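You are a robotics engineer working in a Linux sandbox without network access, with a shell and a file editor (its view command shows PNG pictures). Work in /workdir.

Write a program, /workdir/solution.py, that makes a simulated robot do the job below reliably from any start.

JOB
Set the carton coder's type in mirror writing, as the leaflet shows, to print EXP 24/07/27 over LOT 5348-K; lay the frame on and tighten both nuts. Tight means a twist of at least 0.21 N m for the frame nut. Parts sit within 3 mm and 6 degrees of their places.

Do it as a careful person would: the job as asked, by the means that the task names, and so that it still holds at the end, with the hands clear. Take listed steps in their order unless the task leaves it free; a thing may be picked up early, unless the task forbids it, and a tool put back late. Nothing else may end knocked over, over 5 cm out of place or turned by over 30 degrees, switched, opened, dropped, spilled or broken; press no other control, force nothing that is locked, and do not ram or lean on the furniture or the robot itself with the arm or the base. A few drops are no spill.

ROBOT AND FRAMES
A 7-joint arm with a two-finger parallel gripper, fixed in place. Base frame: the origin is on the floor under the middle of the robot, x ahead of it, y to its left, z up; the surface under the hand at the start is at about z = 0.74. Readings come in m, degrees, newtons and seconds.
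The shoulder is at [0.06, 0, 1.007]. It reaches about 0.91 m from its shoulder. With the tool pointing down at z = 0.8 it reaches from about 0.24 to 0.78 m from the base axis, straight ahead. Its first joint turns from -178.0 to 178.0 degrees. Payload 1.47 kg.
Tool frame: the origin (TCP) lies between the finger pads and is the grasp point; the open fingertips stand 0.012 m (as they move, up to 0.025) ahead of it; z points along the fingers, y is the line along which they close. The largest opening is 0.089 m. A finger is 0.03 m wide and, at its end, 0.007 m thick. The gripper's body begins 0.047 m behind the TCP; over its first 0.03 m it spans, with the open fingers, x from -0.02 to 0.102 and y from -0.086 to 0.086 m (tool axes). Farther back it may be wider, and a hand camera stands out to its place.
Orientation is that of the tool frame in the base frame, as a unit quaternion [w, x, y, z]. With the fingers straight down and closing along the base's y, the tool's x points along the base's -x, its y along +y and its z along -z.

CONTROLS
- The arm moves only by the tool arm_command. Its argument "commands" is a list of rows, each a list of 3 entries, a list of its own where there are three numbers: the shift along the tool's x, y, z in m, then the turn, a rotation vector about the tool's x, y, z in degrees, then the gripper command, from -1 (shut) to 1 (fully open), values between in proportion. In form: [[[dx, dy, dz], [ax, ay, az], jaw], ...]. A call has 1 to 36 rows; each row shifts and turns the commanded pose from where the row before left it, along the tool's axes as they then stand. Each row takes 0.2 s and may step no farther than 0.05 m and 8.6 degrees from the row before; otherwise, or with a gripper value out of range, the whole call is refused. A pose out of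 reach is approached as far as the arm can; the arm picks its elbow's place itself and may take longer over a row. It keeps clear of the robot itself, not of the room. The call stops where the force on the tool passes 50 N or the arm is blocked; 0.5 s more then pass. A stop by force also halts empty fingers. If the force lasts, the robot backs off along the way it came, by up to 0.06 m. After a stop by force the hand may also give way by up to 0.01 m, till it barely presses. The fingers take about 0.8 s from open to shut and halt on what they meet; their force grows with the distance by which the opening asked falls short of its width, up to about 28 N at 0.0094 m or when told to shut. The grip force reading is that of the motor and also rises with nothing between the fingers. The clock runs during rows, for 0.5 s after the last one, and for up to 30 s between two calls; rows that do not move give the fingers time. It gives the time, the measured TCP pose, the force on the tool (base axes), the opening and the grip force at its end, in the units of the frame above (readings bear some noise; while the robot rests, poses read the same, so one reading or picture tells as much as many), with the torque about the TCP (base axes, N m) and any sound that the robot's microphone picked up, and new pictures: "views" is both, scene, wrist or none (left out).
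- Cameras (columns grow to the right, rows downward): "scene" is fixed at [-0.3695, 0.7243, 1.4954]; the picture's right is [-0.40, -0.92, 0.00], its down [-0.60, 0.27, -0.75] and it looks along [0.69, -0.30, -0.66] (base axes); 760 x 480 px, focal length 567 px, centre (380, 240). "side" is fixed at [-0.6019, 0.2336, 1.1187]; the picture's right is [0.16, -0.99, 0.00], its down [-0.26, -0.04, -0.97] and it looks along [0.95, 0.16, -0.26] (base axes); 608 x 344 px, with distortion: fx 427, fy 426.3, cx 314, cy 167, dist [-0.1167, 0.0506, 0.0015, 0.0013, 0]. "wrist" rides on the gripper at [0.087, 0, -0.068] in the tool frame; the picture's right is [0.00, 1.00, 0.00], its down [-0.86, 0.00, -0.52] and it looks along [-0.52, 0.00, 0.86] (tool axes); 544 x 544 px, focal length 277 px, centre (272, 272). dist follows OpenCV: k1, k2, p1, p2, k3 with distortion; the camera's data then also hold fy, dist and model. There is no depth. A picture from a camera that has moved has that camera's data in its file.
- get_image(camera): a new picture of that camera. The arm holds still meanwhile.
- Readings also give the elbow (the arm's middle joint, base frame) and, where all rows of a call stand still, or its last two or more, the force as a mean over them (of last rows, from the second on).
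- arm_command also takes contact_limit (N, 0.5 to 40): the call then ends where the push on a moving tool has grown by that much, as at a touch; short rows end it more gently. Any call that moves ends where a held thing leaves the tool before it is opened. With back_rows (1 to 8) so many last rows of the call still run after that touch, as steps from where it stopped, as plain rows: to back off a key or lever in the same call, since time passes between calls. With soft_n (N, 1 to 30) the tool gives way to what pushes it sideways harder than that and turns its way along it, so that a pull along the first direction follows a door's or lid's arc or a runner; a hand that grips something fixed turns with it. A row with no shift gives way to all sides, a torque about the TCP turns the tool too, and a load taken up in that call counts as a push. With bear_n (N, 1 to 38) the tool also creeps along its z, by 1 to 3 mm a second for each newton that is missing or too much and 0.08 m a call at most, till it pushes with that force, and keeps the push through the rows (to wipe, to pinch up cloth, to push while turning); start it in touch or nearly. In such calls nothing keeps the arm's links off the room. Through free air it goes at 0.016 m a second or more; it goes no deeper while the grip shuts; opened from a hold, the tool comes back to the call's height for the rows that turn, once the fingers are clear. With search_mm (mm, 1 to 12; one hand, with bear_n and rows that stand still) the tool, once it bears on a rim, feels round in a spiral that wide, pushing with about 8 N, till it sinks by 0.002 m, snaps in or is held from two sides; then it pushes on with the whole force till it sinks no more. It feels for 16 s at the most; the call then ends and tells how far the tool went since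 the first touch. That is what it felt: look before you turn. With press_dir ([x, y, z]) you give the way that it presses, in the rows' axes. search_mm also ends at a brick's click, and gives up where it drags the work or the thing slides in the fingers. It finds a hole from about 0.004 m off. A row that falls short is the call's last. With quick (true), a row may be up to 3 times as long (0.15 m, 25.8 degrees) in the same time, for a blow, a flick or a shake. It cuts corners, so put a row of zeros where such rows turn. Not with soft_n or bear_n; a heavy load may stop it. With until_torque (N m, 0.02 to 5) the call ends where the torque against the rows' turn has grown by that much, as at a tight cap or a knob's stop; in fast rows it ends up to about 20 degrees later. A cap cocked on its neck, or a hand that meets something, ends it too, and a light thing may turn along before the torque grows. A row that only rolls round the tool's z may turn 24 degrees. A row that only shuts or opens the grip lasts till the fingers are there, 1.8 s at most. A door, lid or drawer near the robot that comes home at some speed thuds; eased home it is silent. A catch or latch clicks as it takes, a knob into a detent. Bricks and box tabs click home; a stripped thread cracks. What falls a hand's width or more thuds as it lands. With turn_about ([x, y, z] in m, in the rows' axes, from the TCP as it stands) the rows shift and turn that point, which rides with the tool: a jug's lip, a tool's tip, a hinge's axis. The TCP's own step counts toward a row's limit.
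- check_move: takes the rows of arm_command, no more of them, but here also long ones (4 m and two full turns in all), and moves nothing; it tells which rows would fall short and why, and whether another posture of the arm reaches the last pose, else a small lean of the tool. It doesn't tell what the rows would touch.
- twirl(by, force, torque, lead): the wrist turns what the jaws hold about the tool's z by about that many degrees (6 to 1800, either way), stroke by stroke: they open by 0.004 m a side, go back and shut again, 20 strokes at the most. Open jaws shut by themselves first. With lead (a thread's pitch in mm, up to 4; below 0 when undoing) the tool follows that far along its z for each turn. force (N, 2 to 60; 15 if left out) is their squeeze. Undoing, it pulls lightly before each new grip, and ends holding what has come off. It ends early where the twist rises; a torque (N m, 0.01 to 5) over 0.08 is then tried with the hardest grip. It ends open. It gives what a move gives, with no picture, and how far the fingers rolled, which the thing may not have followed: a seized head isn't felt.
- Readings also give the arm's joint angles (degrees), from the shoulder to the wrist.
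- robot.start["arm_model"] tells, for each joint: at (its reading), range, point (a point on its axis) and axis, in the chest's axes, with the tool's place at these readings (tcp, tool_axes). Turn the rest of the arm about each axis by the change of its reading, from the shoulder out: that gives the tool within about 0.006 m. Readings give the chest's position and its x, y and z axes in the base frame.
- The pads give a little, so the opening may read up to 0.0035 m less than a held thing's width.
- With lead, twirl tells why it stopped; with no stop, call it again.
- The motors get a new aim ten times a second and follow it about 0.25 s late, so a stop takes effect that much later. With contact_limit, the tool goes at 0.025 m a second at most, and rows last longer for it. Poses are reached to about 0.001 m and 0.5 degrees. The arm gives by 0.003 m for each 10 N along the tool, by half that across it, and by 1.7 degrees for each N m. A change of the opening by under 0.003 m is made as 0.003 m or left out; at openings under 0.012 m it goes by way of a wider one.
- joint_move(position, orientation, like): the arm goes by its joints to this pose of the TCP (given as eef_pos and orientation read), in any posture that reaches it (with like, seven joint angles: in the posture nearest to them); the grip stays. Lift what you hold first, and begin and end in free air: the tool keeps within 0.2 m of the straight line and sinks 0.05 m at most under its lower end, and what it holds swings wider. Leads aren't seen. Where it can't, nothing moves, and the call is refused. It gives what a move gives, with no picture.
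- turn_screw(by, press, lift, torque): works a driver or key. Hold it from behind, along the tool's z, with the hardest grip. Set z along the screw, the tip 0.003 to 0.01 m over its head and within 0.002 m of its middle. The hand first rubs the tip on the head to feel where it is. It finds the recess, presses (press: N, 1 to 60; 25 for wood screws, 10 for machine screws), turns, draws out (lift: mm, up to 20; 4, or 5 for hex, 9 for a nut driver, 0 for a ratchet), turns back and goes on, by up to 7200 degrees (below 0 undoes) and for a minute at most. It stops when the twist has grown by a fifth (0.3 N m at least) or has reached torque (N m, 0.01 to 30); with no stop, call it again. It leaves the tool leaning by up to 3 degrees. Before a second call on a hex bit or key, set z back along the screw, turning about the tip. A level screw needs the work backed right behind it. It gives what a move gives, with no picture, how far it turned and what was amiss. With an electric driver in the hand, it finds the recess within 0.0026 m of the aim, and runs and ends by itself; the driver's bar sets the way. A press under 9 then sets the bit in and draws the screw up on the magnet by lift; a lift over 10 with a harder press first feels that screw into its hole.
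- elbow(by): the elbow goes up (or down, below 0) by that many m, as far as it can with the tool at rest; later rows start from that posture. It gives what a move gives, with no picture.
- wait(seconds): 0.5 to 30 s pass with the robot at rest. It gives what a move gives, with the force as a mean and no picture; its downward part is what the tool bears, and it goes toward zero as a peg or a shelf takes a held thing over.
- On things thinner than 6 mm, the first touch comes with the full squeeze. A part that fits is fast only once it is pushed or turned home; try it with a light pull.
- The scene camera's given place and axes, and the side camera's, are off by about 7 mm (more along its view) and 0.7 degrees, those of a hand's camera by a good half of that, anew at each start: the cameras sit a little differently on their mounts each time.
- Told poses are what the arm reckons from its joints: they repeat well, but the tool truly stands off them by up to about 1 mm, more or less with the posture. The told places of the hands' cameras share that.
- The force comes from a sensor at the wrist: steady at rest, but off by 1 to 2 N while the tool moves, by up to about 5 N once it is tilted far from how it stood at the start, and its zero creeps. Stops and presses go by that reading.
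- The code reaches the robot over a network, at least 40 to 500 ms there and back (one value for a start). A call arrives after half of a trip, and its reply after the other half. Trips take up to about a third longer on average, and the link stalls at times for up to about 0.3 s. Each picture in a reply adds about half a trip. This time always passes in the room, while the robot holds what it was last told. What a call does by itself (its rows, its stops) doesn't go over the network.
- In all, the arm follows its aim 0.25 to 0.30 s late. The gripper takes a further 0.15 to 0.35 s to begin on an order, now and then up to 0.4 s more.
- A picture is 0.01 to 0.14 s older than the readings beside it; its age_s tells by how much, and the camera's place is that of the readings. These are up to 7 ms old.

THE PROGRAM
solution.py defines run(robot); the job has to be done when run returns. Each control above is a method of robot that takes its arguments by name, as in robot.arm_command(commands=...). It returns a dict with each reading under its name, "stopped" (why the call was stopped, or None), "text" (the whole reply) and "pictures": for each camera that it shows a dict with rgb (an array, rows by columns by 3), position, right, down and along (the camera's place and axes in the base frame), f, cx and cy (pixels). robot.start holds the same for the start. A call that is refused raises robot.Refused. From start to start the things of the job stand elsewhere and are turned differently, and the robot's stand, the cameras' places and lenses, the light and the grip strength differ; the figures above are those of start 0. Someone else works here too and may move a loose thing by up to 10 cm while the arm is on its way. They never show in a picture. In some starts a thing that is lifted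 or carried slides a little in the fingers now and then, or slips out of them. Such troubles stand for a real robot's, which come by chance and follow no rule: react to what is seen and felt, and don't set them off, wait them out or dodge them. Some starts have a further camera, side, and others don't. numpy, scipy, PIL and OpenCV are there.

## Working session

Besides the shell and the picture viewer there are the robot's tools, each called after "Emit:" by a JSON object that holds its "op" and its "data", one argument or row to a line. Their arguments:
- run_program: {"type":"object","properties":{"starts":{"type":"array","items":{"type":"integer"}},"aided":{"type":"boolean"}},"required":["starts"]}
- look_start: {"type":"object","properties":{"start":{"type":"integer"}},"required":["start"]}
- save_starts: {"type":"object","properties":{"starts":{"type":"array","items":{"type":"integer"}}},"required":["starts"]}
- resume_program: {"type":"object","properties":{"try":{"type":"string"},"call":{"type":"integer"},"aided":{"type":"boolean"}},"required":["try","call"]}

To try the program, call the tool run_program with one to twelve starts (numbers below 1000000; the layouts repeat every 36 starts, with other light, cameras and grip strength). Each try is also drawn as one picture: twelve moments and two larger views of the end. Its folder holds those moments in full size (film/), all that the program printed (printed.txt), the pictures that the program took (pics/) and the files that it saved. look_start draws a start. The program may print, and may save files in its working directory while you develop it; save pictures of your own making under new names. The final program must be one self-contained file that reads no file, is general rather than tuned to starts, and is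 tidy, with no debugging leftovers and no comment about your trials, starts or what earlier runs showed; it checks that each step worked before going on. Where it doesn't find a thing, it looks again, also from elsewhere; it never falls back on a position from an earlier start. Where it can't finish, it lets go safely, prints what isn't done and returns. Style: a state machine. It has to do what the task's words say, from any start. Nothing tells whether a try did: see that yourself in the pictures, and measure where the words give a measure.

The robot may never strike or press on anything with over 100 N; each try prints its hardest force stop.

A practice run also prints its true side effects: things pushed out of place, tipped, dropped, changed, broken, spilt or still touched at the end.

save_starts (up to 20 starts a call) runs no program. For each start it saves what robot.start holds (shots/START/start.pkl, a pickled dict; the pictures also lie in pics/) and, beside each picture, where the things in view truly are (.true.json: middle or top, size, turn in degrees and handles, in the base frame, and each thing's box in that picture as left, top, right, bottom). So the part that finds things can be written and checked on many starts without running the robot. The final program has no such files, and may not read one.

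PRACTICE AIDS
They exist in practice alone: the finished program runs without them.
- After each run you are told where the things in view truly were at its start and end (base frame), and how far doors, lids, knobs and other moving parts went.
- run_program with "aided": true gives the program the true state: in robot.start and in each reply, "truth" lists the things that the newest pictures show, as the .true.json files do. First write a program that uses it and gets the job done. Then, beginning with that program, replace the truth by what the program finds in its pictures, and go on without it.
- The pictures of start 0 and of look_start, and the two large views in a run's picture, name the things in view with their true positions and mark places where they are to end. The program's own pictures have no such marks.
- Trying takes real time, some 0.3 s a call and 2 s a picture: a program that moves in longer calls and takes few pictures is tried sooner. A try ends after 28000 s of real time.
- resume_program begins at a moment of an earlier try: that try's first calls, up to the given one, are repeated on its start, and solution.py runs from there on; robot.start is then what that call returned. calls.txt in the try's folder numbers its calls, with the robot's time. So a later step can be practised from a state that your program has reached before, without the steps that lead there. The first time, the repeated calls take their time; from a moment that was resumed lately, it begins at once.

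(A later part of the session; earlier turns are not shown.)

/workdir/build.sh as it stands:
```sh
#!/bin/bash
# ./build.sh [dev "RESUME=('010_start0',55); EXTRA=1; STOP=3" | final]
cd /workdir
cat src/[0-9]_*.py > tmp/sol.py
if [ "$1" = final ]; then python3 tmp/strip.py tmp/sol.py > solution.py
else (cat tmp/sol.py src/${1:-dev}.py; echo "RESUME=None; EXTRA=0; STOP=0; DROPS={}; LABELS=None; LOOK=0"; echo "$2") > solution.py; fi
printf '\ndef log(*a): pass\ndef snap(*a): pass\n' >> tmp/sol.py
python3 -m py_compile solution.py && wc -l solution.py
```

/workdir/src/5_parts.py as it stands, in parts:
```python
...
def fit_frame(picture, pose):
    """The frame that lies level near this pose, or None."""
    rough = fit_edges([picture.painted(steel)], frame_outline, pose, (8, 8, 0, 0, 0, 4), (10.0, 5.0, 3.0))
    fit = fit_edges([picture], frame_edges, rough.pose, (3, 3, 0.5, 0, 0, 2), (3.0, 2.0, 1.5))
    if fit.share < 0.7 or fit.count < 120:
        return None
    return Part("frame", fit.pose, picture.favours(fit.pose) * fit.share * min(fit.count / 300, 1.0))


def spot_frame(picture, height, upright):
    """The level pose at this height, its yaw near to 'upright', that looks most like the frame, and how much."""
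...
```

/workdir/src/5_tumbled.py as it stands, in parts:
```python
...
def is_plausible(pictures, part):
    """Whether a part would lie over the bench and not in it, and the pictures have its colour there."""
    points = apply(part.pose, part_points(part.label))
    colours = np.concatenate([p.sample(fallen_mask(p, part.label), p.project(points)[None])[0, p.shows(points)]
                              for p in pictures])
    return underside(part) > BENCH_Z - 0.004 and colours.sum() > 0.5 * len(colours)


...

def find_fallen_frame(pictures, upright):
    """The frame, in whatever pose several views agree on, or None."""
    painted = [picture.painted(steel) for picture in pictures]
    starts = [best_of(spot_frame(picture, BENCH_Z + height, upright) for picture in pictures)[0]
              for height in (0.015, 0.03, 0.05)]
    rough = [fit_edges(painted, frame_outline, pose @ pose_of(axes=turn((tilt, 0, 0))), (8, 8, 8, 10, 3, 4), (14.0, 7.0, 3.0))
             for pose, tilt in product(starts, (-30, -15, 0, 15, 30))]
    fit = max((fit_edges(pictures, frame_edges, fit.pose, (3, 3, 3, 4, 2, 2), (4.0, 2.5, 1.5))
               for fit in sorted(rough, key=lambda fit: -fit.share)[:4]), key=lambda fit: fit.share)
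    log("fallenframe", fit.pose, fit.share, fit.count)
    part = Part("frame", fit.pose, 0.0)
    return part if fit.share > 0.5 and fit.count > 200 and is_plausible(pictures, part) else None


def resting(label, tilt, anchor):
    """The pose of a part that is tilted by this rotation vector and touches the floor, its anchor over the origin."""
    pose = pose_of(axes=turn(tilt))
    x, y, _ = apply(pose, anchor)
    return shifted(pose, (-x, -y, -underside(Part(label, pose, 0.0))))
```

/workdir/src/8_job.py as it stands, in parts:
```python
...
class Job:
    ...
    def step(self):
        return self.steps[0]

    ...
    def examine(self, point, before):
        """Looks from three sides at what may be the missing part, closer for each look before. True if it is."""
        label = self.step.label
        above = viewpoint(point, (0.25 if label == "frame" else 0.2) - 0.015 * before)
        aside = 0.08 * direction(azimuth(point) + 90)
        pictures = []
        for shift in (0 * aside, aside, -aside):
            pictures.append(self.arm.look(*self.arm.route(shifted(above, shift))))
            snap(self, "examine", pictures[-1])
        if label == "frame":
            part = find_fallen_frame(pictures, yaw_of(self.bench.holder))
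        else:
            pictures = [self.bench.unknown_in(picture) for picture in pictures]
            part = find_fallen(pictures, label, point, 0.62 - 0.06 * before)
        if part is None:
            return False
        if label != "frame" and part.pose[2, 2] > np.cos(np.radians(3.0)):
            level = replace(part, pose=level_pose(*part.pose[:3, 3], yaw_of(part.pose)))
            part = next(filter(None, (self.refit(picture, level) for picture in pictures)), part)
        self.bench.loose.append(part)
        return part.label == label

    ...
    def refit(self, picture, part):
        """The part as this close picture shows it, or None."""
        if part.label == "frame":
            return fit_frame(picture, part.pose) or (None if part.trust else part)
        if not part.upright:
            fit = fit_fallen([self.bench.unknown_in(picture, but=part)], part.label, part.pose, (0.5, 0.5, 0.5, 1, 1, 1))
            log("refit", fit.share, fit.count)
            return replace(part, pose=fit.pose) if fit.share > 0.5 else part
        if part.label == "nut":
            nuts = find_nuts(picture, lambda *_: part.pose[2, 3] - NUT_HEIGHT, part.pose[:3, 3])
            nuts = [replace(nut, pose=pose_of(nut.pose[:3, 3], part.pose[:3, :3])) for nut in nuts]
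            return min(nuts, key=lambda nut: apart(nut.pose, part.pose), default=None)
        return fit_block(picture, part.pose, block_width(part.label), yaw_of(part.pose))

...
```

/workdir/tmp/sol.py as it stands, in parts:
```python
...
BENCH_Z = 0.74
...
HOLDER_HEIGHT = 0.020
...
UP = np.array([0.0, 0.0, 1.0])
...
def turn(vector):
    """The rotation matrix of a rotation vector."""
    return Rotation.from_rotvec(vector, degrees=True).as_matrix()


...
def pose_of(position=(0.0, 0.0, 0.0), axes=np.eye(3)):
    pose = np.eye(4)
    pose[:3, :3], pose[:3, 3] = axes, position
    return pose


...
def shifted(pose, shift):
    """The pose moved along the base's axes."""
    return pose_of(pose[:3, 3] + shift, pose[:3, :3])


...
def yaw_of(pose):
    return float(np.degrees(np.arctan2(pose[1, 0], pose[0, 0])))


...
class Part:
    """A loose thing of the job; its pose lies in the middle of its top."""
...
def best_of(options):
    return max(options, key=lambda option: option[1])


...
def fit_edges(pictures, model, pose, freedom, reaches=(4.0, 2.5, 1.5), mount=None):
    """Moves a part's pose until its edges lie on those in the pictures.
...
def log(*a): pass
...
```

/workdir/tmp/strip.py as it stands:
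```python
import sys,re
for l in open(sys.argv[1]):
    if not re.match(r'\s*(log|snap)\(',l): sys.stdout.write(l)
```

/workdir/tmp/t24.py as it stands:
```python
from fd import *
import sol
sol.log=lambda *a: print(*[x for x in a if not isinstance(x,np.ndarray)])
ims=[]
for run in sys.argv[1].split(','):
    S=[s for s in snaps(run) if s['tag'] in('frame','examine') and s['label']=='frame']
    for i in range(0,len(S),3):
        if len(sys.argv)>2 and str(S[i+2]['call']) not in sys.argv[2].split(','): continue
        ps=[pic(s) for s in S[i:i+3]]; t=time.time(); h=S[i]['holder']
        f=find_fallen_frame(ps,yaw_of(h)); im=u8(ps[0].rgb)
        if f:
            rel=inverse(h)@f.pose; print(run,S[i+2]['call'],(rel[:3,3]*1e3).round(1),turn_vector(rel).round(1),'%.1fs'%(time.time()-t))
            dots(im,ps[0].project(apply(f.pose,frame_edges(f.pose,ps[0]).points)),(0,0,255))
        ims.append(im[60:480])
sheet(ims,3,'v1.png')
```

View /workdir/tmp/v1.png

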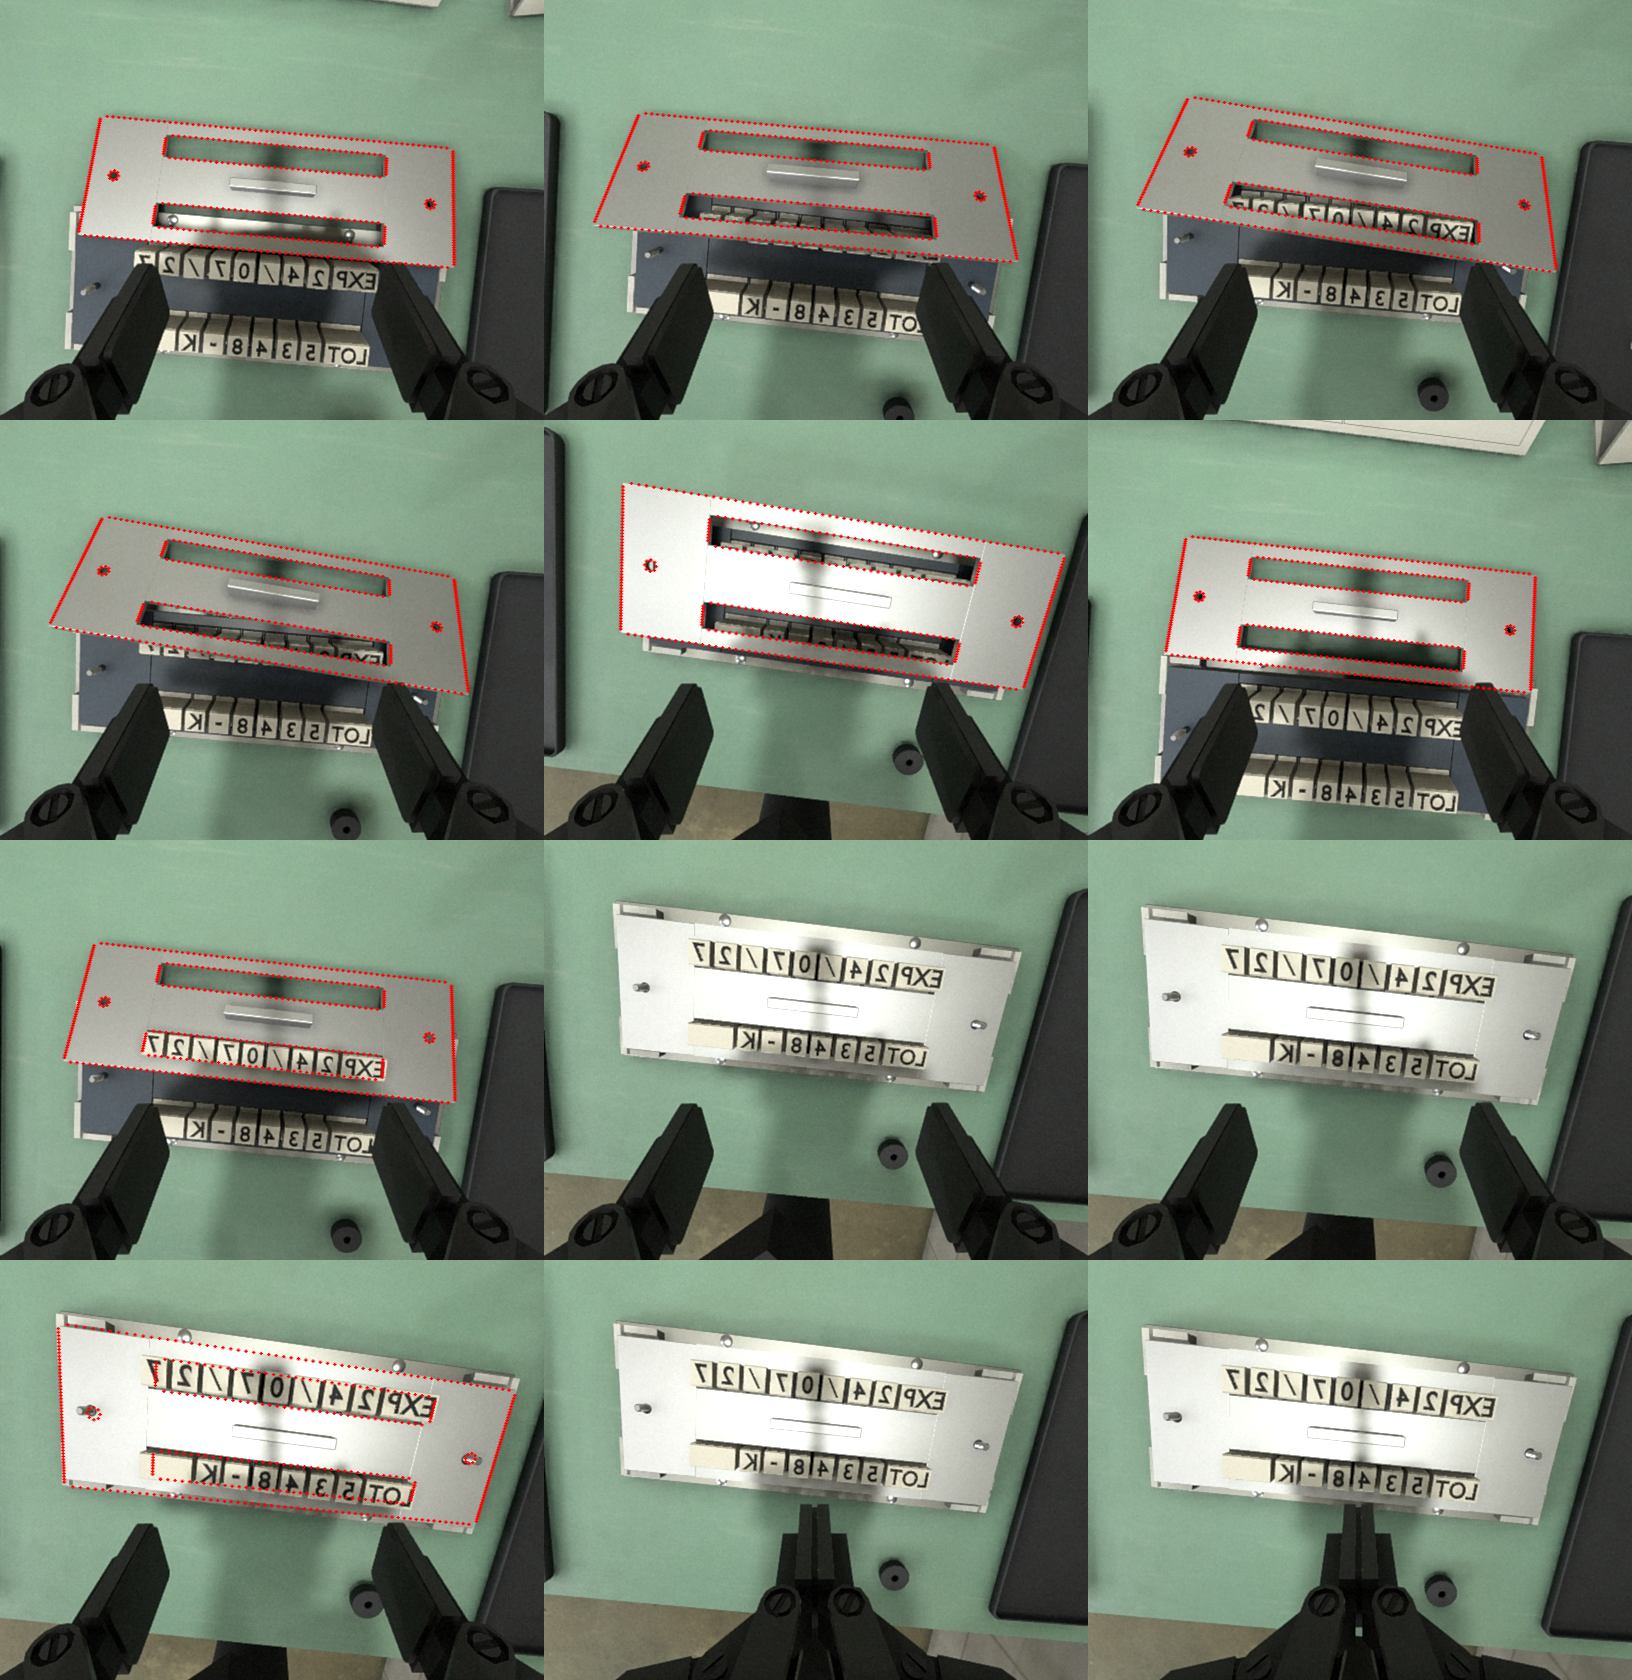

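```bash
cd /workdir && python3 - <<'E'
p='src/5_tumbled.py'; s=open(p).read()
a=s.index('def find_fallen_frame'); b=s.index('def resting(label')
s=s[:a]+'''def find_fallen_frame(pictures, seat):
    """The frame, in or near its seat or in whatever other pose several views agree on, or None."""
    painted = [picture.painted(steel) for picture in pictures]
    spots = [best_of(spot_frame(picture, BENCH_Z + height, yaw_of(seat)) for picture in pictures)[0]
             for height in (0.015, 0.03, 0.05)]
    rough = [fit_edges(painted, frame_outline, spot @ pose_of(axes=turn((tilt, 0, 0))), (8, 8, 8, 10, 3, 4),
                       (14.0, 7.0, 3.0)) for spot, tilt in product(spots, (-30, -15, 0, 15, 30))]
    starts = [fit.pose for fit in sorted(rough, key=lambda fit: -fit.share)[:4]]
    starts += [shifted(seat, UP * height) for height in np.arange(0.0, 0.026, 0.005)]
    fit = max((fit_edges(pictures, frame_edges, start, (3, 3, 3, 4, 2, 2), (4.0, 2.5, 1.5)) for start in starts),
              key=lambda fit: fit.share)
    log("fallenframe", fit.pose, fit.share, fit.count)
    part = Part("frame", fit.pose, 0.0)
    return part if fit.share > 0.5 and fit.count > 200 and is_plausible(pictures, part) else None


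'''+s[b:]
open(p,'w').write(s)
p='src/8_job.py'; s=open(p).read()
s=s.replace("find_fallen_frame(pictures, yaw_of(self.bench.holder))","find_fallen_frame(pictures, self.bench.holder @ self.step.seat)")
s=s.replace(" or (None if part.trust else part)","")
open(p,'w').write(s)
p='src/5_parts.py'; s=open(p).read()
s=s.replace('''    """The frame that lies level near this pose, or None."""''','''    """The frame near this pose, tilted like it, or None."""''')
s=s.replace('''    fit = fit_edges([picture], frame_edges, rough.pose, (3, 3, 0.5, 0, 0, 2), (3.0, 2.0, 1.5))
    if fit.share < 0.7 or fit.count < 120:''','''    fit = max((fit_edges([picture], frame_edges, start, (3, 3, 0.5, 0, 0, 2), (3.0, 2.0, 1.5))
               for start in (rough.pose, pose)), key=lambda fit: fit.share)
    if fit.share < (0.7 if pose[2, 3] < BENCH_Z + HOLDER_HEIGHT else 0.5) or fit.count < 120:''')
open(p,'w').write(s)
E
./build.sh dev "" > /dev/null; cd tmp; sed -i 's/find_fallen_frame(ps,yaw_of(h))/find_fallen_frame(ps,shifted(h,UP*FRAME_THICKNESS))/' t24.py; python3 t24.py 031_start69 343,388,393,398,411,416
```

```text
fallenframe 0.9167429094236048 1002
031_start69 343 [-3.9 14.8 31.2] [-0.1  0.2 -0.1] 2.1s
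fallenframe 0.7589208006962577 872
031_start69 388 [-0.  -0.4  6. ] [-0.1  0.2 -0. ] 2.2s
fallenframe 0.7243532560214094 812
031_start69 393 [ 0.  -0.4  6.6] [0.4 0.2 0. ] 2.2s
fallenframe 0.7504553734061931 824
031_start69 398 [ 0.  -0.3  6.2] [-0.   0.1  0. ] 2.2s
fallenframe 0.7895196506550218 904
031_start69 411 [ 0.7 -0.1  6.1] [0.1 0.2 0.3] 2.1s
fallenframe 0.7665158371040725 847
031_start69 416 [1.  0.  6.1] [0.2 0.2 0.4] 2.1s
```

```bash
cd /workdir && ls && cat build.sh && wc -l src/* solution.py
```

```text
__pycache__
build.sh
pics
runs
shots
solution.py
src
start0
tmp
#!/bin/bash
# ./build.sh [dev "RESUME=('010_start0',55); EXTRA=1; STOP=3" | final]
cd /workdir
cat src/[0-9]_*.py > tmp/sol.py
if [ "$1" = final ]; then python3 tmp/strip.py tmp/sol.py > solution.py
else (cat tmp/sol.py src/${1:-dev}.py; echo "RESUME=None; EXTRA=0; STOP=0; DROPS={}; LABELS=None; LOOK=0"; echo "$2") > solution.py; fi
printf '\ndef log(*a): pass\ndef snap(*a): pass\n' >> tmp/sol.py
python3 -m py_compile solution.py && wc -l solution.py
   189 src/1_base.py
   359 src/2_picture.py
    74 src/3_holder.py
   188 src/4_blocks.py
   172 src/5_parts.py
   120 src/5_tumbled.py
   190 src/6_arm.py
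   375 src/7_bench.py
   472 src/8_job.py
    36 src/collect.py
   105 src/dev.py
    20 src/exp1.py
    21 src/exp2.py
    22 src/exp3.py
  2246 solution.py
  4589 total
```

```bash
cd /workdir && cat src/1_base.py src/2_picture.py
```

```text
"""Sets the carton coder's type in mirror writing, lays the frame on and tightens both nuts.

The program is a state machine (class Job). All parts are found in the pictures of the wrist
camera, which is first calibrated on the type holder. Lengths are in m and angles in degrees;
a pose is a 4 x 4 matrix in the base frame.
"""
from collections import Counter
from copy import copy
from dataclasses import dataclass, replace
from functools import cache, cached_property, partial
from itertools import chain, islice, product

import cv2
import numpy as np
from scipy.optimize import least_squares
from scipy.spatial.transform import Rotation

# --------------------------------------------------------------------------------------------
# The robot and the parts

BENCH_Z = 0.74
SHOULDER = np.array([0.06, 0.0, 1.007])
ARM_LENGTH = (0.155, 0.622)  # from the shoulder to the wrist, folded and stretched, less a reserve
HAND_LENGTH = 0.247         # from the wrist to the TCP, along the tool ...
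HAND_OFFSET = 0.076         # ... and across it
CAMERA_IN_TOOL = np.array([0.087, 0.0, -0.068])
FULL_OPENING = 0.089
FINGER_HALF_WIDTH = 0.015
MOST_LEAN = 53.0            # beyond this the wrist comes too near to the bench
ENOUGH_ROOM = 0.0035        # between the hand and other things
RELEASE_ROOM = 0.012        # how far the fingers open to let go
HOVER = 0.05                # how far over a grip the hand stops to look
TRAVEL_Z = 0.85             # the TCP's height between places

# The holder's frame lies in the middle of its top: x along the rows, y towards the EXP row.
HOLDER_HEIGHT = 0.020
HOLDER_HALF = (0.155, 0.052)
POCKET_PITCH = 0.019
POCKET_DEPTH = 0.008
ROW_Y = 0.030
STUD_X = 0.135
STUD_HEIGHT = 0.017

# A block's frame lies in the middle of its face, x along the line of print.
BLOCK_HEIGHT = 0.032
BLOCK_DEPTH = 0.018
GLYPH_HEIGHT = 0.0005
FOOT_DEPTH = 0.026
FOOT_HEIGHT = 0.0077
NARROW, WIDE = 0.0152, 0.034
TRAY_FLOOR = 0.004

FRAME_THICKNESS = 0.006
WINDOW_HALF = (0.0963, 0.010)
HANDLE_HALF = (0.035, 0.0035)
HANDLE_HEIGHT = 0.013
FRAME_HOLE = 0.004

# A nut's frame lies in the middle of its knurled head's top; it stands on a collar.
NUT_RADIUS = 0.0135
NUT_HEIGHT = 0.016
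HEAD_HEIGHT = 0.011
COLLAR_RADIUS = 0.0075
NUT_BORE = 0.00325
THREAD_PITCH = 1.0          # mm
NUT_TURNS = 6               # from the stud's tip down to the frame
TIGHTENING_TWIST = 0.3      # N m; tight means 0.21

# The two lines, each set from right to left, as seen from above.
LINES = ((ROW_Y, ("EXP", "2", "4", "/", "0", "7", "/", "2", "7")),
         (-ROW_Y, ("LOT", "5", "3", "4", "8", "-", "K", "blank")))

UP = np.array([0.0, 0.0, 1.0])


def block_width(label):
    return WIDE if len(label) > 1 else NARROW


def pockets():
    """(label, x, y) of every pocket, in the order of setting."""
    result = []
    for y, labels in LINES:
        right = 5 * POCKET_PITCH
        for label in labels:
            span = POCKET_PITCH * (2 if block_width(label) == WIDE else 1)
            result.append((label, right - span / 2, y))
            right -= span
    return result


def tip_reach(opening):
    """How far the fingertips stand ahead of the TCP at this opening."""
    return float(np.interp(opening, (0.0, 0.018, 0.027, 0.044, 0.062, 0.075, 0.089),
                           (0.024, 0.0248, 0.0246, 0.0235, 0.0205, 0.0169, 0.012)))


# --------------------------------------------------------------------------------------------
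# Geometry

def wrap(angle):
    return (angle + 180.0) % 360.0 - 180.0


def turn(vector):
    """The rotation matrix of a rotation vector."""
    return Rotation.from_rotvec(vector, degrees=True).as_matrix()


def turn_vector(matrix):
    return Rotation.from_matrix(matrix[:3, :3]).as_rotvec(degrees=True)


def pose_of(position=(0.0, 0.0, 0.0), axes=np.eye(3)):
    pose = np.eye(4)
    pose[:3, :3], pose[:3, 3] = axes, position
    return pose


def level_pose(x, y, z, yaw=0.0):
    return pose_of((x, y, z), turn((0.0, 0.0, yaw)))


def shifted(pose, shift):
    """The pose moved along the base's axes."""
    return pose_of(pose[:3, 3] + shift, pose[:3, :3])


def inverse(pose):
    return pose_of(-pose[:3, :3].T @ pose[:3, 3], pose[:3, :3].T)


def apply(pose, points):
    return np.asarray(points, float) @ pose[:3, :3].T + pose[:3, 3]


def yaw_of(pose):
    return float(np.degrees(np.arctan2(pose[1, 0], pose[0, 0])))


def direction(yaw):
    return np.array([np.cos(np.radians(yaw)), np.sin(np.radians(yaw)), 0.0])


def azimuth(point):
    """The direction in which the shoulder sees a point."""
    return float(np.degrees(np.arctan2(point[1] - SHOULDER[1], point[0] - SHOULDER[0])))


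def radius(point):
    return float(np.hypot(point[0] - SHOULDER[0], point[1] - SHOULDER[1]))


def apart(a, b):
    """The level distance between two poses."""
    return float(np.linalg.norm(a[:2, 3] - b[:2, 3]))


def along_ray(eye, point, z):
    """Where the ray from the eye through the point is at the height z."""
    return eye + (point - eye) * (z - eye[2]) / (point[2] - eye[2])


def tool_axes(heading, lean=0.0):
    """The tool pointing down with its x along the heading, then leaned to point that way."""
    return turn((0.0, 0.0, heading)) @ np.diag([1.0, -1.0, -1.0]) @ turn((0.0, lean, 0.0))


def split_axes(axes):
    """Splits the tool's axes into a heading and the rotation vector that tilts it from plumb."""
    hinge = np.cross(-UP, axes[:3, 2])
    size = np.linalg.norm(hinge)
    tilt = hinge / size * np.degrees(np.arctan2(size, -axes[2, 2])) if size > 1e-9 else np.zeros(3)
    return yaw_of(turn(-tilt) @ axes[:3, :3]), tilt


def within_reach(tool):
    """Whether the arm is long enough for this pose, and neither folded up nor wound up."""
    along = tool[:3, 2]
    wrist = tool[:3, 3] - HAND_LENGTH * along - SHOULDER
    across = np.linalg.norm(wrist - (wrist @ along) * along)
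    length = np.hypot(across - HAND_OFFSET, wrist @ along)
    winding = wrap(split_axes(tool)[0] - azimuth(wrist + SHOULDER))
    return ARM_LENGTH[0] < length < ARM_LENGTH[1] and np.hypot(*wrist[:2]) > 0.2 and abs(winding) < 150.0


def box_corners(low, high):
    return np.array([(x, y, z) for x in (low[0], high[0]) for y in (low[1], high[1])
                     for z in (low[2], high[2])])


# --------------------------------------------------------------------------------------------
# Pictures

BENCH_COLOUR = np.array([0.82, 1.0, 0.85], np.float32)


@dataclass(eq=False)
class Part:
    """A loose thing of the job; its pose lies in the middle of its top."""
    label: str
    pose: np.ndarray
    trust: float

    @property
    def upright(self):
        return self.pose[2, 2] > 0.9999


def green(picture):
    return (picture.red < -0.1) & (picture.blue < -0.08)


def tool_pose(reading):
    w, x, y, z = reading["orientation"]
    return pose_of(reading["eef_pos"], Rotation.from_quat([x, y, z, w]).as_matrix())


def camera_pose(shot):
    left, _, right = np.linalg.svd(np.column_stack([shot["right"], shot["down"], shot["along"]]))
    return pose_of(shot["position"], left @ right)


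def bench_tint(rgb):
    """The colour of the green bench in a picture, or None where too little of it shows."""
    smooth = cv2.blur(rgb, (5, 5))[::4, ::4] + 1.0
    red, green, blue = np.moveaxis(np.log(smooth), 2, 0)
    bench = (green - (red + blue) / 2 > 0.12) & (green - red > 0.1) & (smooth[..., 1] > 40)
    return np.median(smooth[bench], axis=0) if bench.mean() > 0.03 else None


class Picture:
    """A picture with its camera, its colours balanced so that the bench always looks alike."""

    def __init__(self, shot, tint=None):
        rgb = np.asarray(shot["rgb"], np.float32)
        own = bench_tint(rgb)
        self.tint = next(t for t in (own, tint, BENCH_COLOUR * rgb.mean()) if t is not None)
        self.rgb = (rgb * (BENCH_COLOUR / self.tint)).astype(np.float32)
        self.grey = self.rgb.mean(axis=2)
        logs = np.log(cv2.GaussianBlur(self.rgb, (0, 0), 1.0) + 0.01)
        self.bright = np.exp(logs[..., 1])
        self.red = logs[..., 0] - logs[..., 1]
        self.blue = logs[..., 2] - logs[..., 1]
        self.clear = np.ones(self.grey.shape, np.float32)
        self.focal = np.array([shot["f"], shot.get("fy", shot["f"])])
        self.centre = np.array([shot["cx"], shot["cy"]]) - 0.5
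        self.distortion = np.asarray(shot.get("dist", np.zeros(5)), float)
        self.told = camera_pose(shot)
        self.masks = {}

    @property
    def camera(self):
        return self.told

    def project(self, points, camera=None):
        local = apply(inverse(self.camera if camera is None else camera), points)
        flat = np.clip(local[..., :2] / np.maximum(local[..., 2:], 1e-3), -3.0, 3.0)
        if self.distortion.any():
            k1, k2, p1, p2, k3 = self.distortion[:5]
            x, y = flat[..., 0], flat[..., 1]
            square = x * x + y * y
            bend = np.minimum(square, 2.0)
            scale = 1 + bend * (k1 + bend * (k2 + bend * k3))
            flat = np.stack([x * scale + 2 * p1 * x * y + p2 * (square + 2 * x * x),
                             y * scale + 2 * p2 * x * y + p1 * (square + 2 * y * y)], axis=-1)
        return flat * self.focal + self.centre

    @staticmethod
    def sample(image, pixels):
        return cv2.remap(image, np.asarray(pixels, np.float32), None, cv2.INTER_LINEAR)

    def shows(self, points):
        """For each point, whether it lies in the picture and not behind the hand."""
        return self.sample(self.clear, self.project(np.atleast_2d(points))[None])[0] > 0.99

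    def mask(self, test):
        """Where the picture passes a test of colour."""
        if test not in self.masks:
            self.masks[test] = test(self).astype(np.float32)
        return self.masks[test]

    def painted(self, test):
        """The same view with a mask in place of the colours."""
        other = copy(self)
        other.rgb = np.dstack([cv2.GaussianBlur(self.mask(test), (0, 0), 1.2)] * 3)
        return other

    def without(self, solids):
        """The same view with whatever these convex sets of points cover left out."""
        other = copy(self)
        other.clear = self.clear.copy()
        for solid in solids:
            cv2.fillConvexPoly(other.clear, cv2.convexHull(np.int32(self.project(solid).round())), 0.0)
        return other

    def favours(self, pose):
        """How good this view of a place is: 1 from close above, less from afar or aslant."""
        ray = self.camera[:3, 3] - pose[:3, 3]
        return float(0.12 * ray[2] / (ray @ ray))

    def blobs(self, mask, height, inner, outer):
        """The points at this height where a spot of the mask, of a size between the radii, stands alone."""
        step, eye = 0.002, self.camera[:3, 3]
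        extent = min(1.1 * (eye[2] - height), 0.35)
        plane = pose_of((eye[0], eye[1], height))
        view = self.sample((mask - 0.2) * self.clear, self.top_view(plane, (extent + outer,) * 2, step))
        ring = np.linalg.norm(grid((outer + 0.008,) * 2, step), axis=-1)
        kernel = contrast(1.0 * (ring <= inner), 1.0 * (abs(ring - outer) <= 0.008))
        score = cv2.GaussianBlur(cv2.filter2D(view, -1, kernel.astype(np.float32)), (0, 0), 2.0)
        return [apply(plane, (x, y, 0.0)) for x, y, _, _ in peaks(score, step, 0.35, 0.012)
                if np.hypot(x, y) < extent]

    def top_view(self, plane, half, step):
        """The pixels that show a grid on the plane's xy; rows run along y, columns along x."""
        return self.project(apply(plane, grid(half, step)))


class WristPicture(Picture):
    """A picture of the hand's camera; its place follows from the tool's and from the mount."""

    def __init__(self, reading, mount, tint=None):
        super().__init__(reading["pictures"]["wrist"], tint)
        self.mount = mount
        self.tool = pose_of(reading["eef_pos"], self.told[:3, :3] @ mount.told[:3, :3].T)
        self.opening = reading["width"]
        clear = self.without([apply(self.tool, part) for part in hand_parts(self.opening)]).clear
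        self.clear = cv2.erode(clear, np.ones((5, 5)), borderValue=0.0)

    @property
    def camera(self):
        return self.tool @ self.mount.pose


class Mount:
    """Where the wrist camera sits on the tool: as told, and as calibrated."""

    def __init__(self, reading):
        seen = inverse(tool_pose(reading)) @ camera_pose(reading["pictures"]["wrist"])
        self.told = pose_of(CAMERA_IN_TOOL, seen[:3, :3])
        self.pose = self.told.copy()


def hand_parts(opening):
    """Convex sets of points that enclose the hand, in the tool's frame."""
    half, tip = opening / 2, tip_reach(opening)
    parts = [box_corners((-0.03, -0.06, -0.11), (0.038, 0.06, -0.0495))]
    for side in (-1.0, 1.0):
        finger = box_corners((-0.015, half, tip - 0.042), (0.015, half + 0.009, tip))
        link = np.vstack([box_corners((-0.016, half + 0.002, tip - 0.06), (0.016, half + 0.016, tip - 0.022)),
                          box_corners((-0.02, half + 0.004, tip - 0.065), (0.02, half + 0.024, tip - 0.042))])
        lever = np.vstack([link[8:], box_corners((-0.02, 0.012, -0.08), (0.02, 0.075, -0.06))])
        parts += [part * (1.0, side, 1.0) for part in (finger, link, lever)]
    return parts


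def grid(half, step):
    """The points of a level grid round the origin, with an odd count each way."""
    xs, ys = (np.arange(-round(h / step), round(h / step) + 1) * step for h in half)
    x, y = np.meshgrid(xs, ys)
    return np.stack([x, y, np.zeros_like(x)], axis=-1)


def in_rectangle(points, half, soft, middle=(0.0, 0.0)):
    """1 inside the rectangle and 0 outside, with an edge of that width."""
    depth = np.minimum(half[0] - abs(points[..., 0] - middle[0]), half[1] - abs(points[..., 1] - middle[1]))
    return np.clip(depth / soft + 0.5, 0.0, 1.0)


def match_turned(view, step, pattern, extent, yaws):
    """Slides a pattern, given as weights by place, over a top view at each yaw.

    Returns the best score at each place of the view and the yaw that gives it.
    """
    points = grid((extent, extent), step)
    best, best_yaw = np.full(view.shape, -np.inf, np.float32), np.zeros(view.shape, np.float32)
    for yaw in yaws:
        kernel = pattern(points @ turn((0.0, 0.0, yaw))).astype(np.float32)
        score = cv2.filter2D(view, -1, kernel, borderType=cv2.BORDER_CONSTANT)
        best_yaw[score > best] = yaw
        best = np.maximum(best, score)
    return best, best_yaw


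def peaks(score, step, floor, spacing):
    """(x, y, row, column) of the local maxima of a score map, the best first."""
    size = 2 * round(spacing / step) + 1
    rows, columns = np.nonzero((score >= cv2.dilate(score, np.ones((size, size)))) & (score > floor))
    order = np.argsort(-score[rows, columns])
    return [((c - score.shape[1] // 2) * step, (r - score.shape[0] // 2) * step, r, c)
            for r, c in zip(rows[order], columns[order])]


def contrast(inside, around):
    """Weights that give the mean over one area less the mean over another."""
    return inside / inside.sum() - around / around.sum()


def silhouette(solids, pose, plane, picture, half, step):
    """The silhouette of convex sets of points, in a top view of the plane."""
    eye = apply(inverse(plane), picture.camera[:3, 3])
    count = round(half / step)
    image = np.zeros((2 * count + 1,) * 2, np.uint8)
    for solid in solids:
        corners = apply(inverse(plane) @ pose, solid)
        flat = eye[:2] + (corners[:, :2] - eye[:2]) * eye[2] / (eye[2] - corners[:, 2:])
        cv2.fillConvexPoly(image, cv2.convexHull(((flat / step + count) * 16).astype(np.int32)), 1, shift=4)
    return image


def match_shapes(picture, mask, solids, poses, slack):
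    """Slides a small part's silhouette at each pose over the mask; gives the poses so moved and their scores."""
    step, half = 0.001, 0.046
    plane = pose_of(apply(poses[0], solids[0].mean(axis=0)))
    view = picture.sample((mask - 0.5) * picture.clear, picture.top_view(plane, (half + slack,) * 2, step))
    options = []
    for pose in poses:
        inside = silhouette(solids, pose, plane, picture, half, step)
        around = cv2.dilate(inside, np.ones((11, 11))) - inside
        core = cv2.erode(inside, np.ones((11, 11)))
        kernel = contrast(inside - 0.7 * core, around).astype(np.float32)
        _, score, _, (column, row) = cv2.minMaxLoc(cv2.matchTemplate(view, kernel, cv2.TM_CCORR))
        options.append((shifted(pose, (column * step - slack, row * step - slack, 0.0)), score))
    return options


def best_of(options):
    return max(options, key=lambda option: option[1])


# --------------------------------------------------------------------------------------------
# Fitting a part's edges to pictures

COLOUR, DARKER, BRIGHTER, CREST = range(4)      # what an edge looks like, going outward


@dataclass
class Edges:
    """Points on a part's edges, in its own frame."""
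    points: np.ndarray
    along: np.ndarray
    outward: np.ndarray
    kind: np.ndarray

    @staticmethod
    def line(start, end, outward, kind=COLOUR, spacing=0.003):
        start, end = np.asarray(start, float), np.asarray(end, float)
        length = np.linalg.norm(end - start)
        count = max(2, round(length / spacing))
        points = start + np.outer((np.arange(count) + 0.5) / count, end - start)
        return Edges(points, np.tile((end - start) / length, (count, 1)),
                     np.tile(np.asarray(outward, float), (count, 1)), np.full(count, kind))

    @staticmethod
    def circle(middle, size, kind=COLOUR, count=36):
        outward = np.array([direction(360.0 * i / count) for i in range(count)])
        return Edges(middle + size * outward, np.cross(UP, outward), outward, np.full(count, kind))

    @staticmethod
    def join(parts):
        return Edges(*(np.concatenate([getattr(p, name) for p in parts])
                       for name in ("points", "along", "outward", "kind")))

    def select(self, keep):
        return Edges(self.points[keep], self.along[keep], self.outward[keep], self.kind[keep])


def trace(picture, pose, edges, reach):
    """Looks across each edge point, up to reach pixels, for where the edge is in the picture.

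    Returns the points that were found, their pixels, the edges' normals and weights.
    """
    pixels = picture.project(apply(pose, edges.points))
    along = picture.project(apply(pose, edges.points + 1e-4 * edges.along)) - pixels
    along /= np.linalg.norm(along, axis=1, keepdims=True) + 1e-12
    normal = along[:, ::-1] * (1.0, -1.0)
    outward = picture.project(apply(pose, edges.points + 1e-4 * edges.outward)) - pixels
    normal *= np.where((normal * outward).sum(axis=1) < 0, -1.0, 1.0)[:, None]

    offsets = np.arange(-reach - 2.5, reach + 2.51, 0.5)
    line = pixels[:, None] + offsets[None, :, None] * normal[:, None]
    profile = np.mean([picture.sample(picture.rgb, line + s * along[:, None]) for s in (-2, -1, 0, 1, 2)], axis=0)
    step = profile[:, 6:-2] - profile[:, 2:-6]
    grey = profile.mean(axis=2)
    crest = grey[:, 4:-4] - np.maximum(grey[:, :-8], grey[:, 8:]) / 2 - (grey[:, :-8] + grey[:, 8:]) / 4
    strength = np.choose(edges.kind[:, None], [np.linalg.norm(step, axis=2) / np.sqrt(3),
                                               -step.mean(axis=2), step.mean(axis=2), crest])
    offsets = offsets[4:-4]
    middle = strength[:, 1:-1]
    is_peak = (middle >= strength[:, :-2]) & (middle >= strength[:, 2:])
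    best = 1 + np.argmax(middle * is_peak * np.exp(-0.5 * (offsets[1:-1] / reach) ** 2), axis=1)
    rows = np.arange(len(best))
    before, top, after = (strength[rows, best + k] for k in (-1, 0, 1))
    offset = offsets[best] + np.clip(0.25 * (before - after) / np.minimum(before + after - 2 * top, -1e-9), -0.3, 0.3)
    found = is_peak[rows, best - 1] & (top > 0.035) & (picture.sample(picture.clear, line).min(axis=1) > 0.99)
    return (edges.points[found], (pixels + offset[:, None] * normal)[found], normal[found],
            np.sqrt(np.minimum(top[found] / 0.12, 1.0)))


def nudged(pose, change):
    """The pose moved (mm) and turned (degrees) in its own axes."""
    return pose @ pose_of(change[:3] * 1e-3, turn(change[3:]))


@dataclass
class Fit:
    pose: np.ndarray
    share: float        # of the edge points in view, those that lie on an edge in the picture
    count: int


def fit_edges(pictures, model, pose, freedom, reaches=(4.0, 2.5, 1.5), mount=None):
    """Moves a part's pose until its edges lie on those in the pictures.

    model(pose, picture) gives the edges to look for. freedom is how far off the pose may be in
    its own axes (mm and degrees; 0 holds an axis fixed). With a mount, that is fitted as well.
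    """
    spread = np.array(list(freedom) + ([5.0] * 3 + [0.5] * 3 if mount else [0.0] * 6))
    free = spread > 0
    change, traces, edges = np.zeros(12), [], []

    def misses(values):
        change[free] = values
        part = nudged(pose, change[:6])
        if mount:
            mount.pose = nudged(mount.told, change[6:])
        return np.concatenate([((p.project(apply(part, points)) - pixels) * normal).sum(axis=1)
                               for p, (points, pixels, normal, _) in zip(pictures, traces)])

    def costs(values, weights, scale):
        miss = misses(values)
        return np.append(weights * np.sign(miss) * scale * np.sqrt(np.log1p((miss / scale) ** 2)),
                         values / spread[free])

    for reach in reaches:
        part = nudged(pose, change[:6])
        edges = [model(part, p) for p in pictures]
        edges = [e.select(p.shows(apply(part, e.points))) if len(e.points) else e for e, p in zip(edges, pictures)]
        pictures, edges = ([x for x, e in zip(items, edges) if len(e.points)] for items in (pictures, edges))
        traces = [trace(p, part, e, reach) for p, e in zip(pictures, edges)]
        if sum(len(t[0]) for t in traces) < 6:
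            return Fit(pose, 0.0, 0)
        weights = np.concatenate([t[3] for t in traces])
        solution = least_squares(costs, change[free], args=(weights, reach / 3), method="lm",
                                 xtol=1e-4, ftol=1e-5, max_nfev=150)
        change[free] = solution.x
    count = int((abs(misses(change[free])) < 0.8).sum())
    return Fit(nudged(pose, change[:6]), count / sum(len(e.points) for e in edges), count)
```

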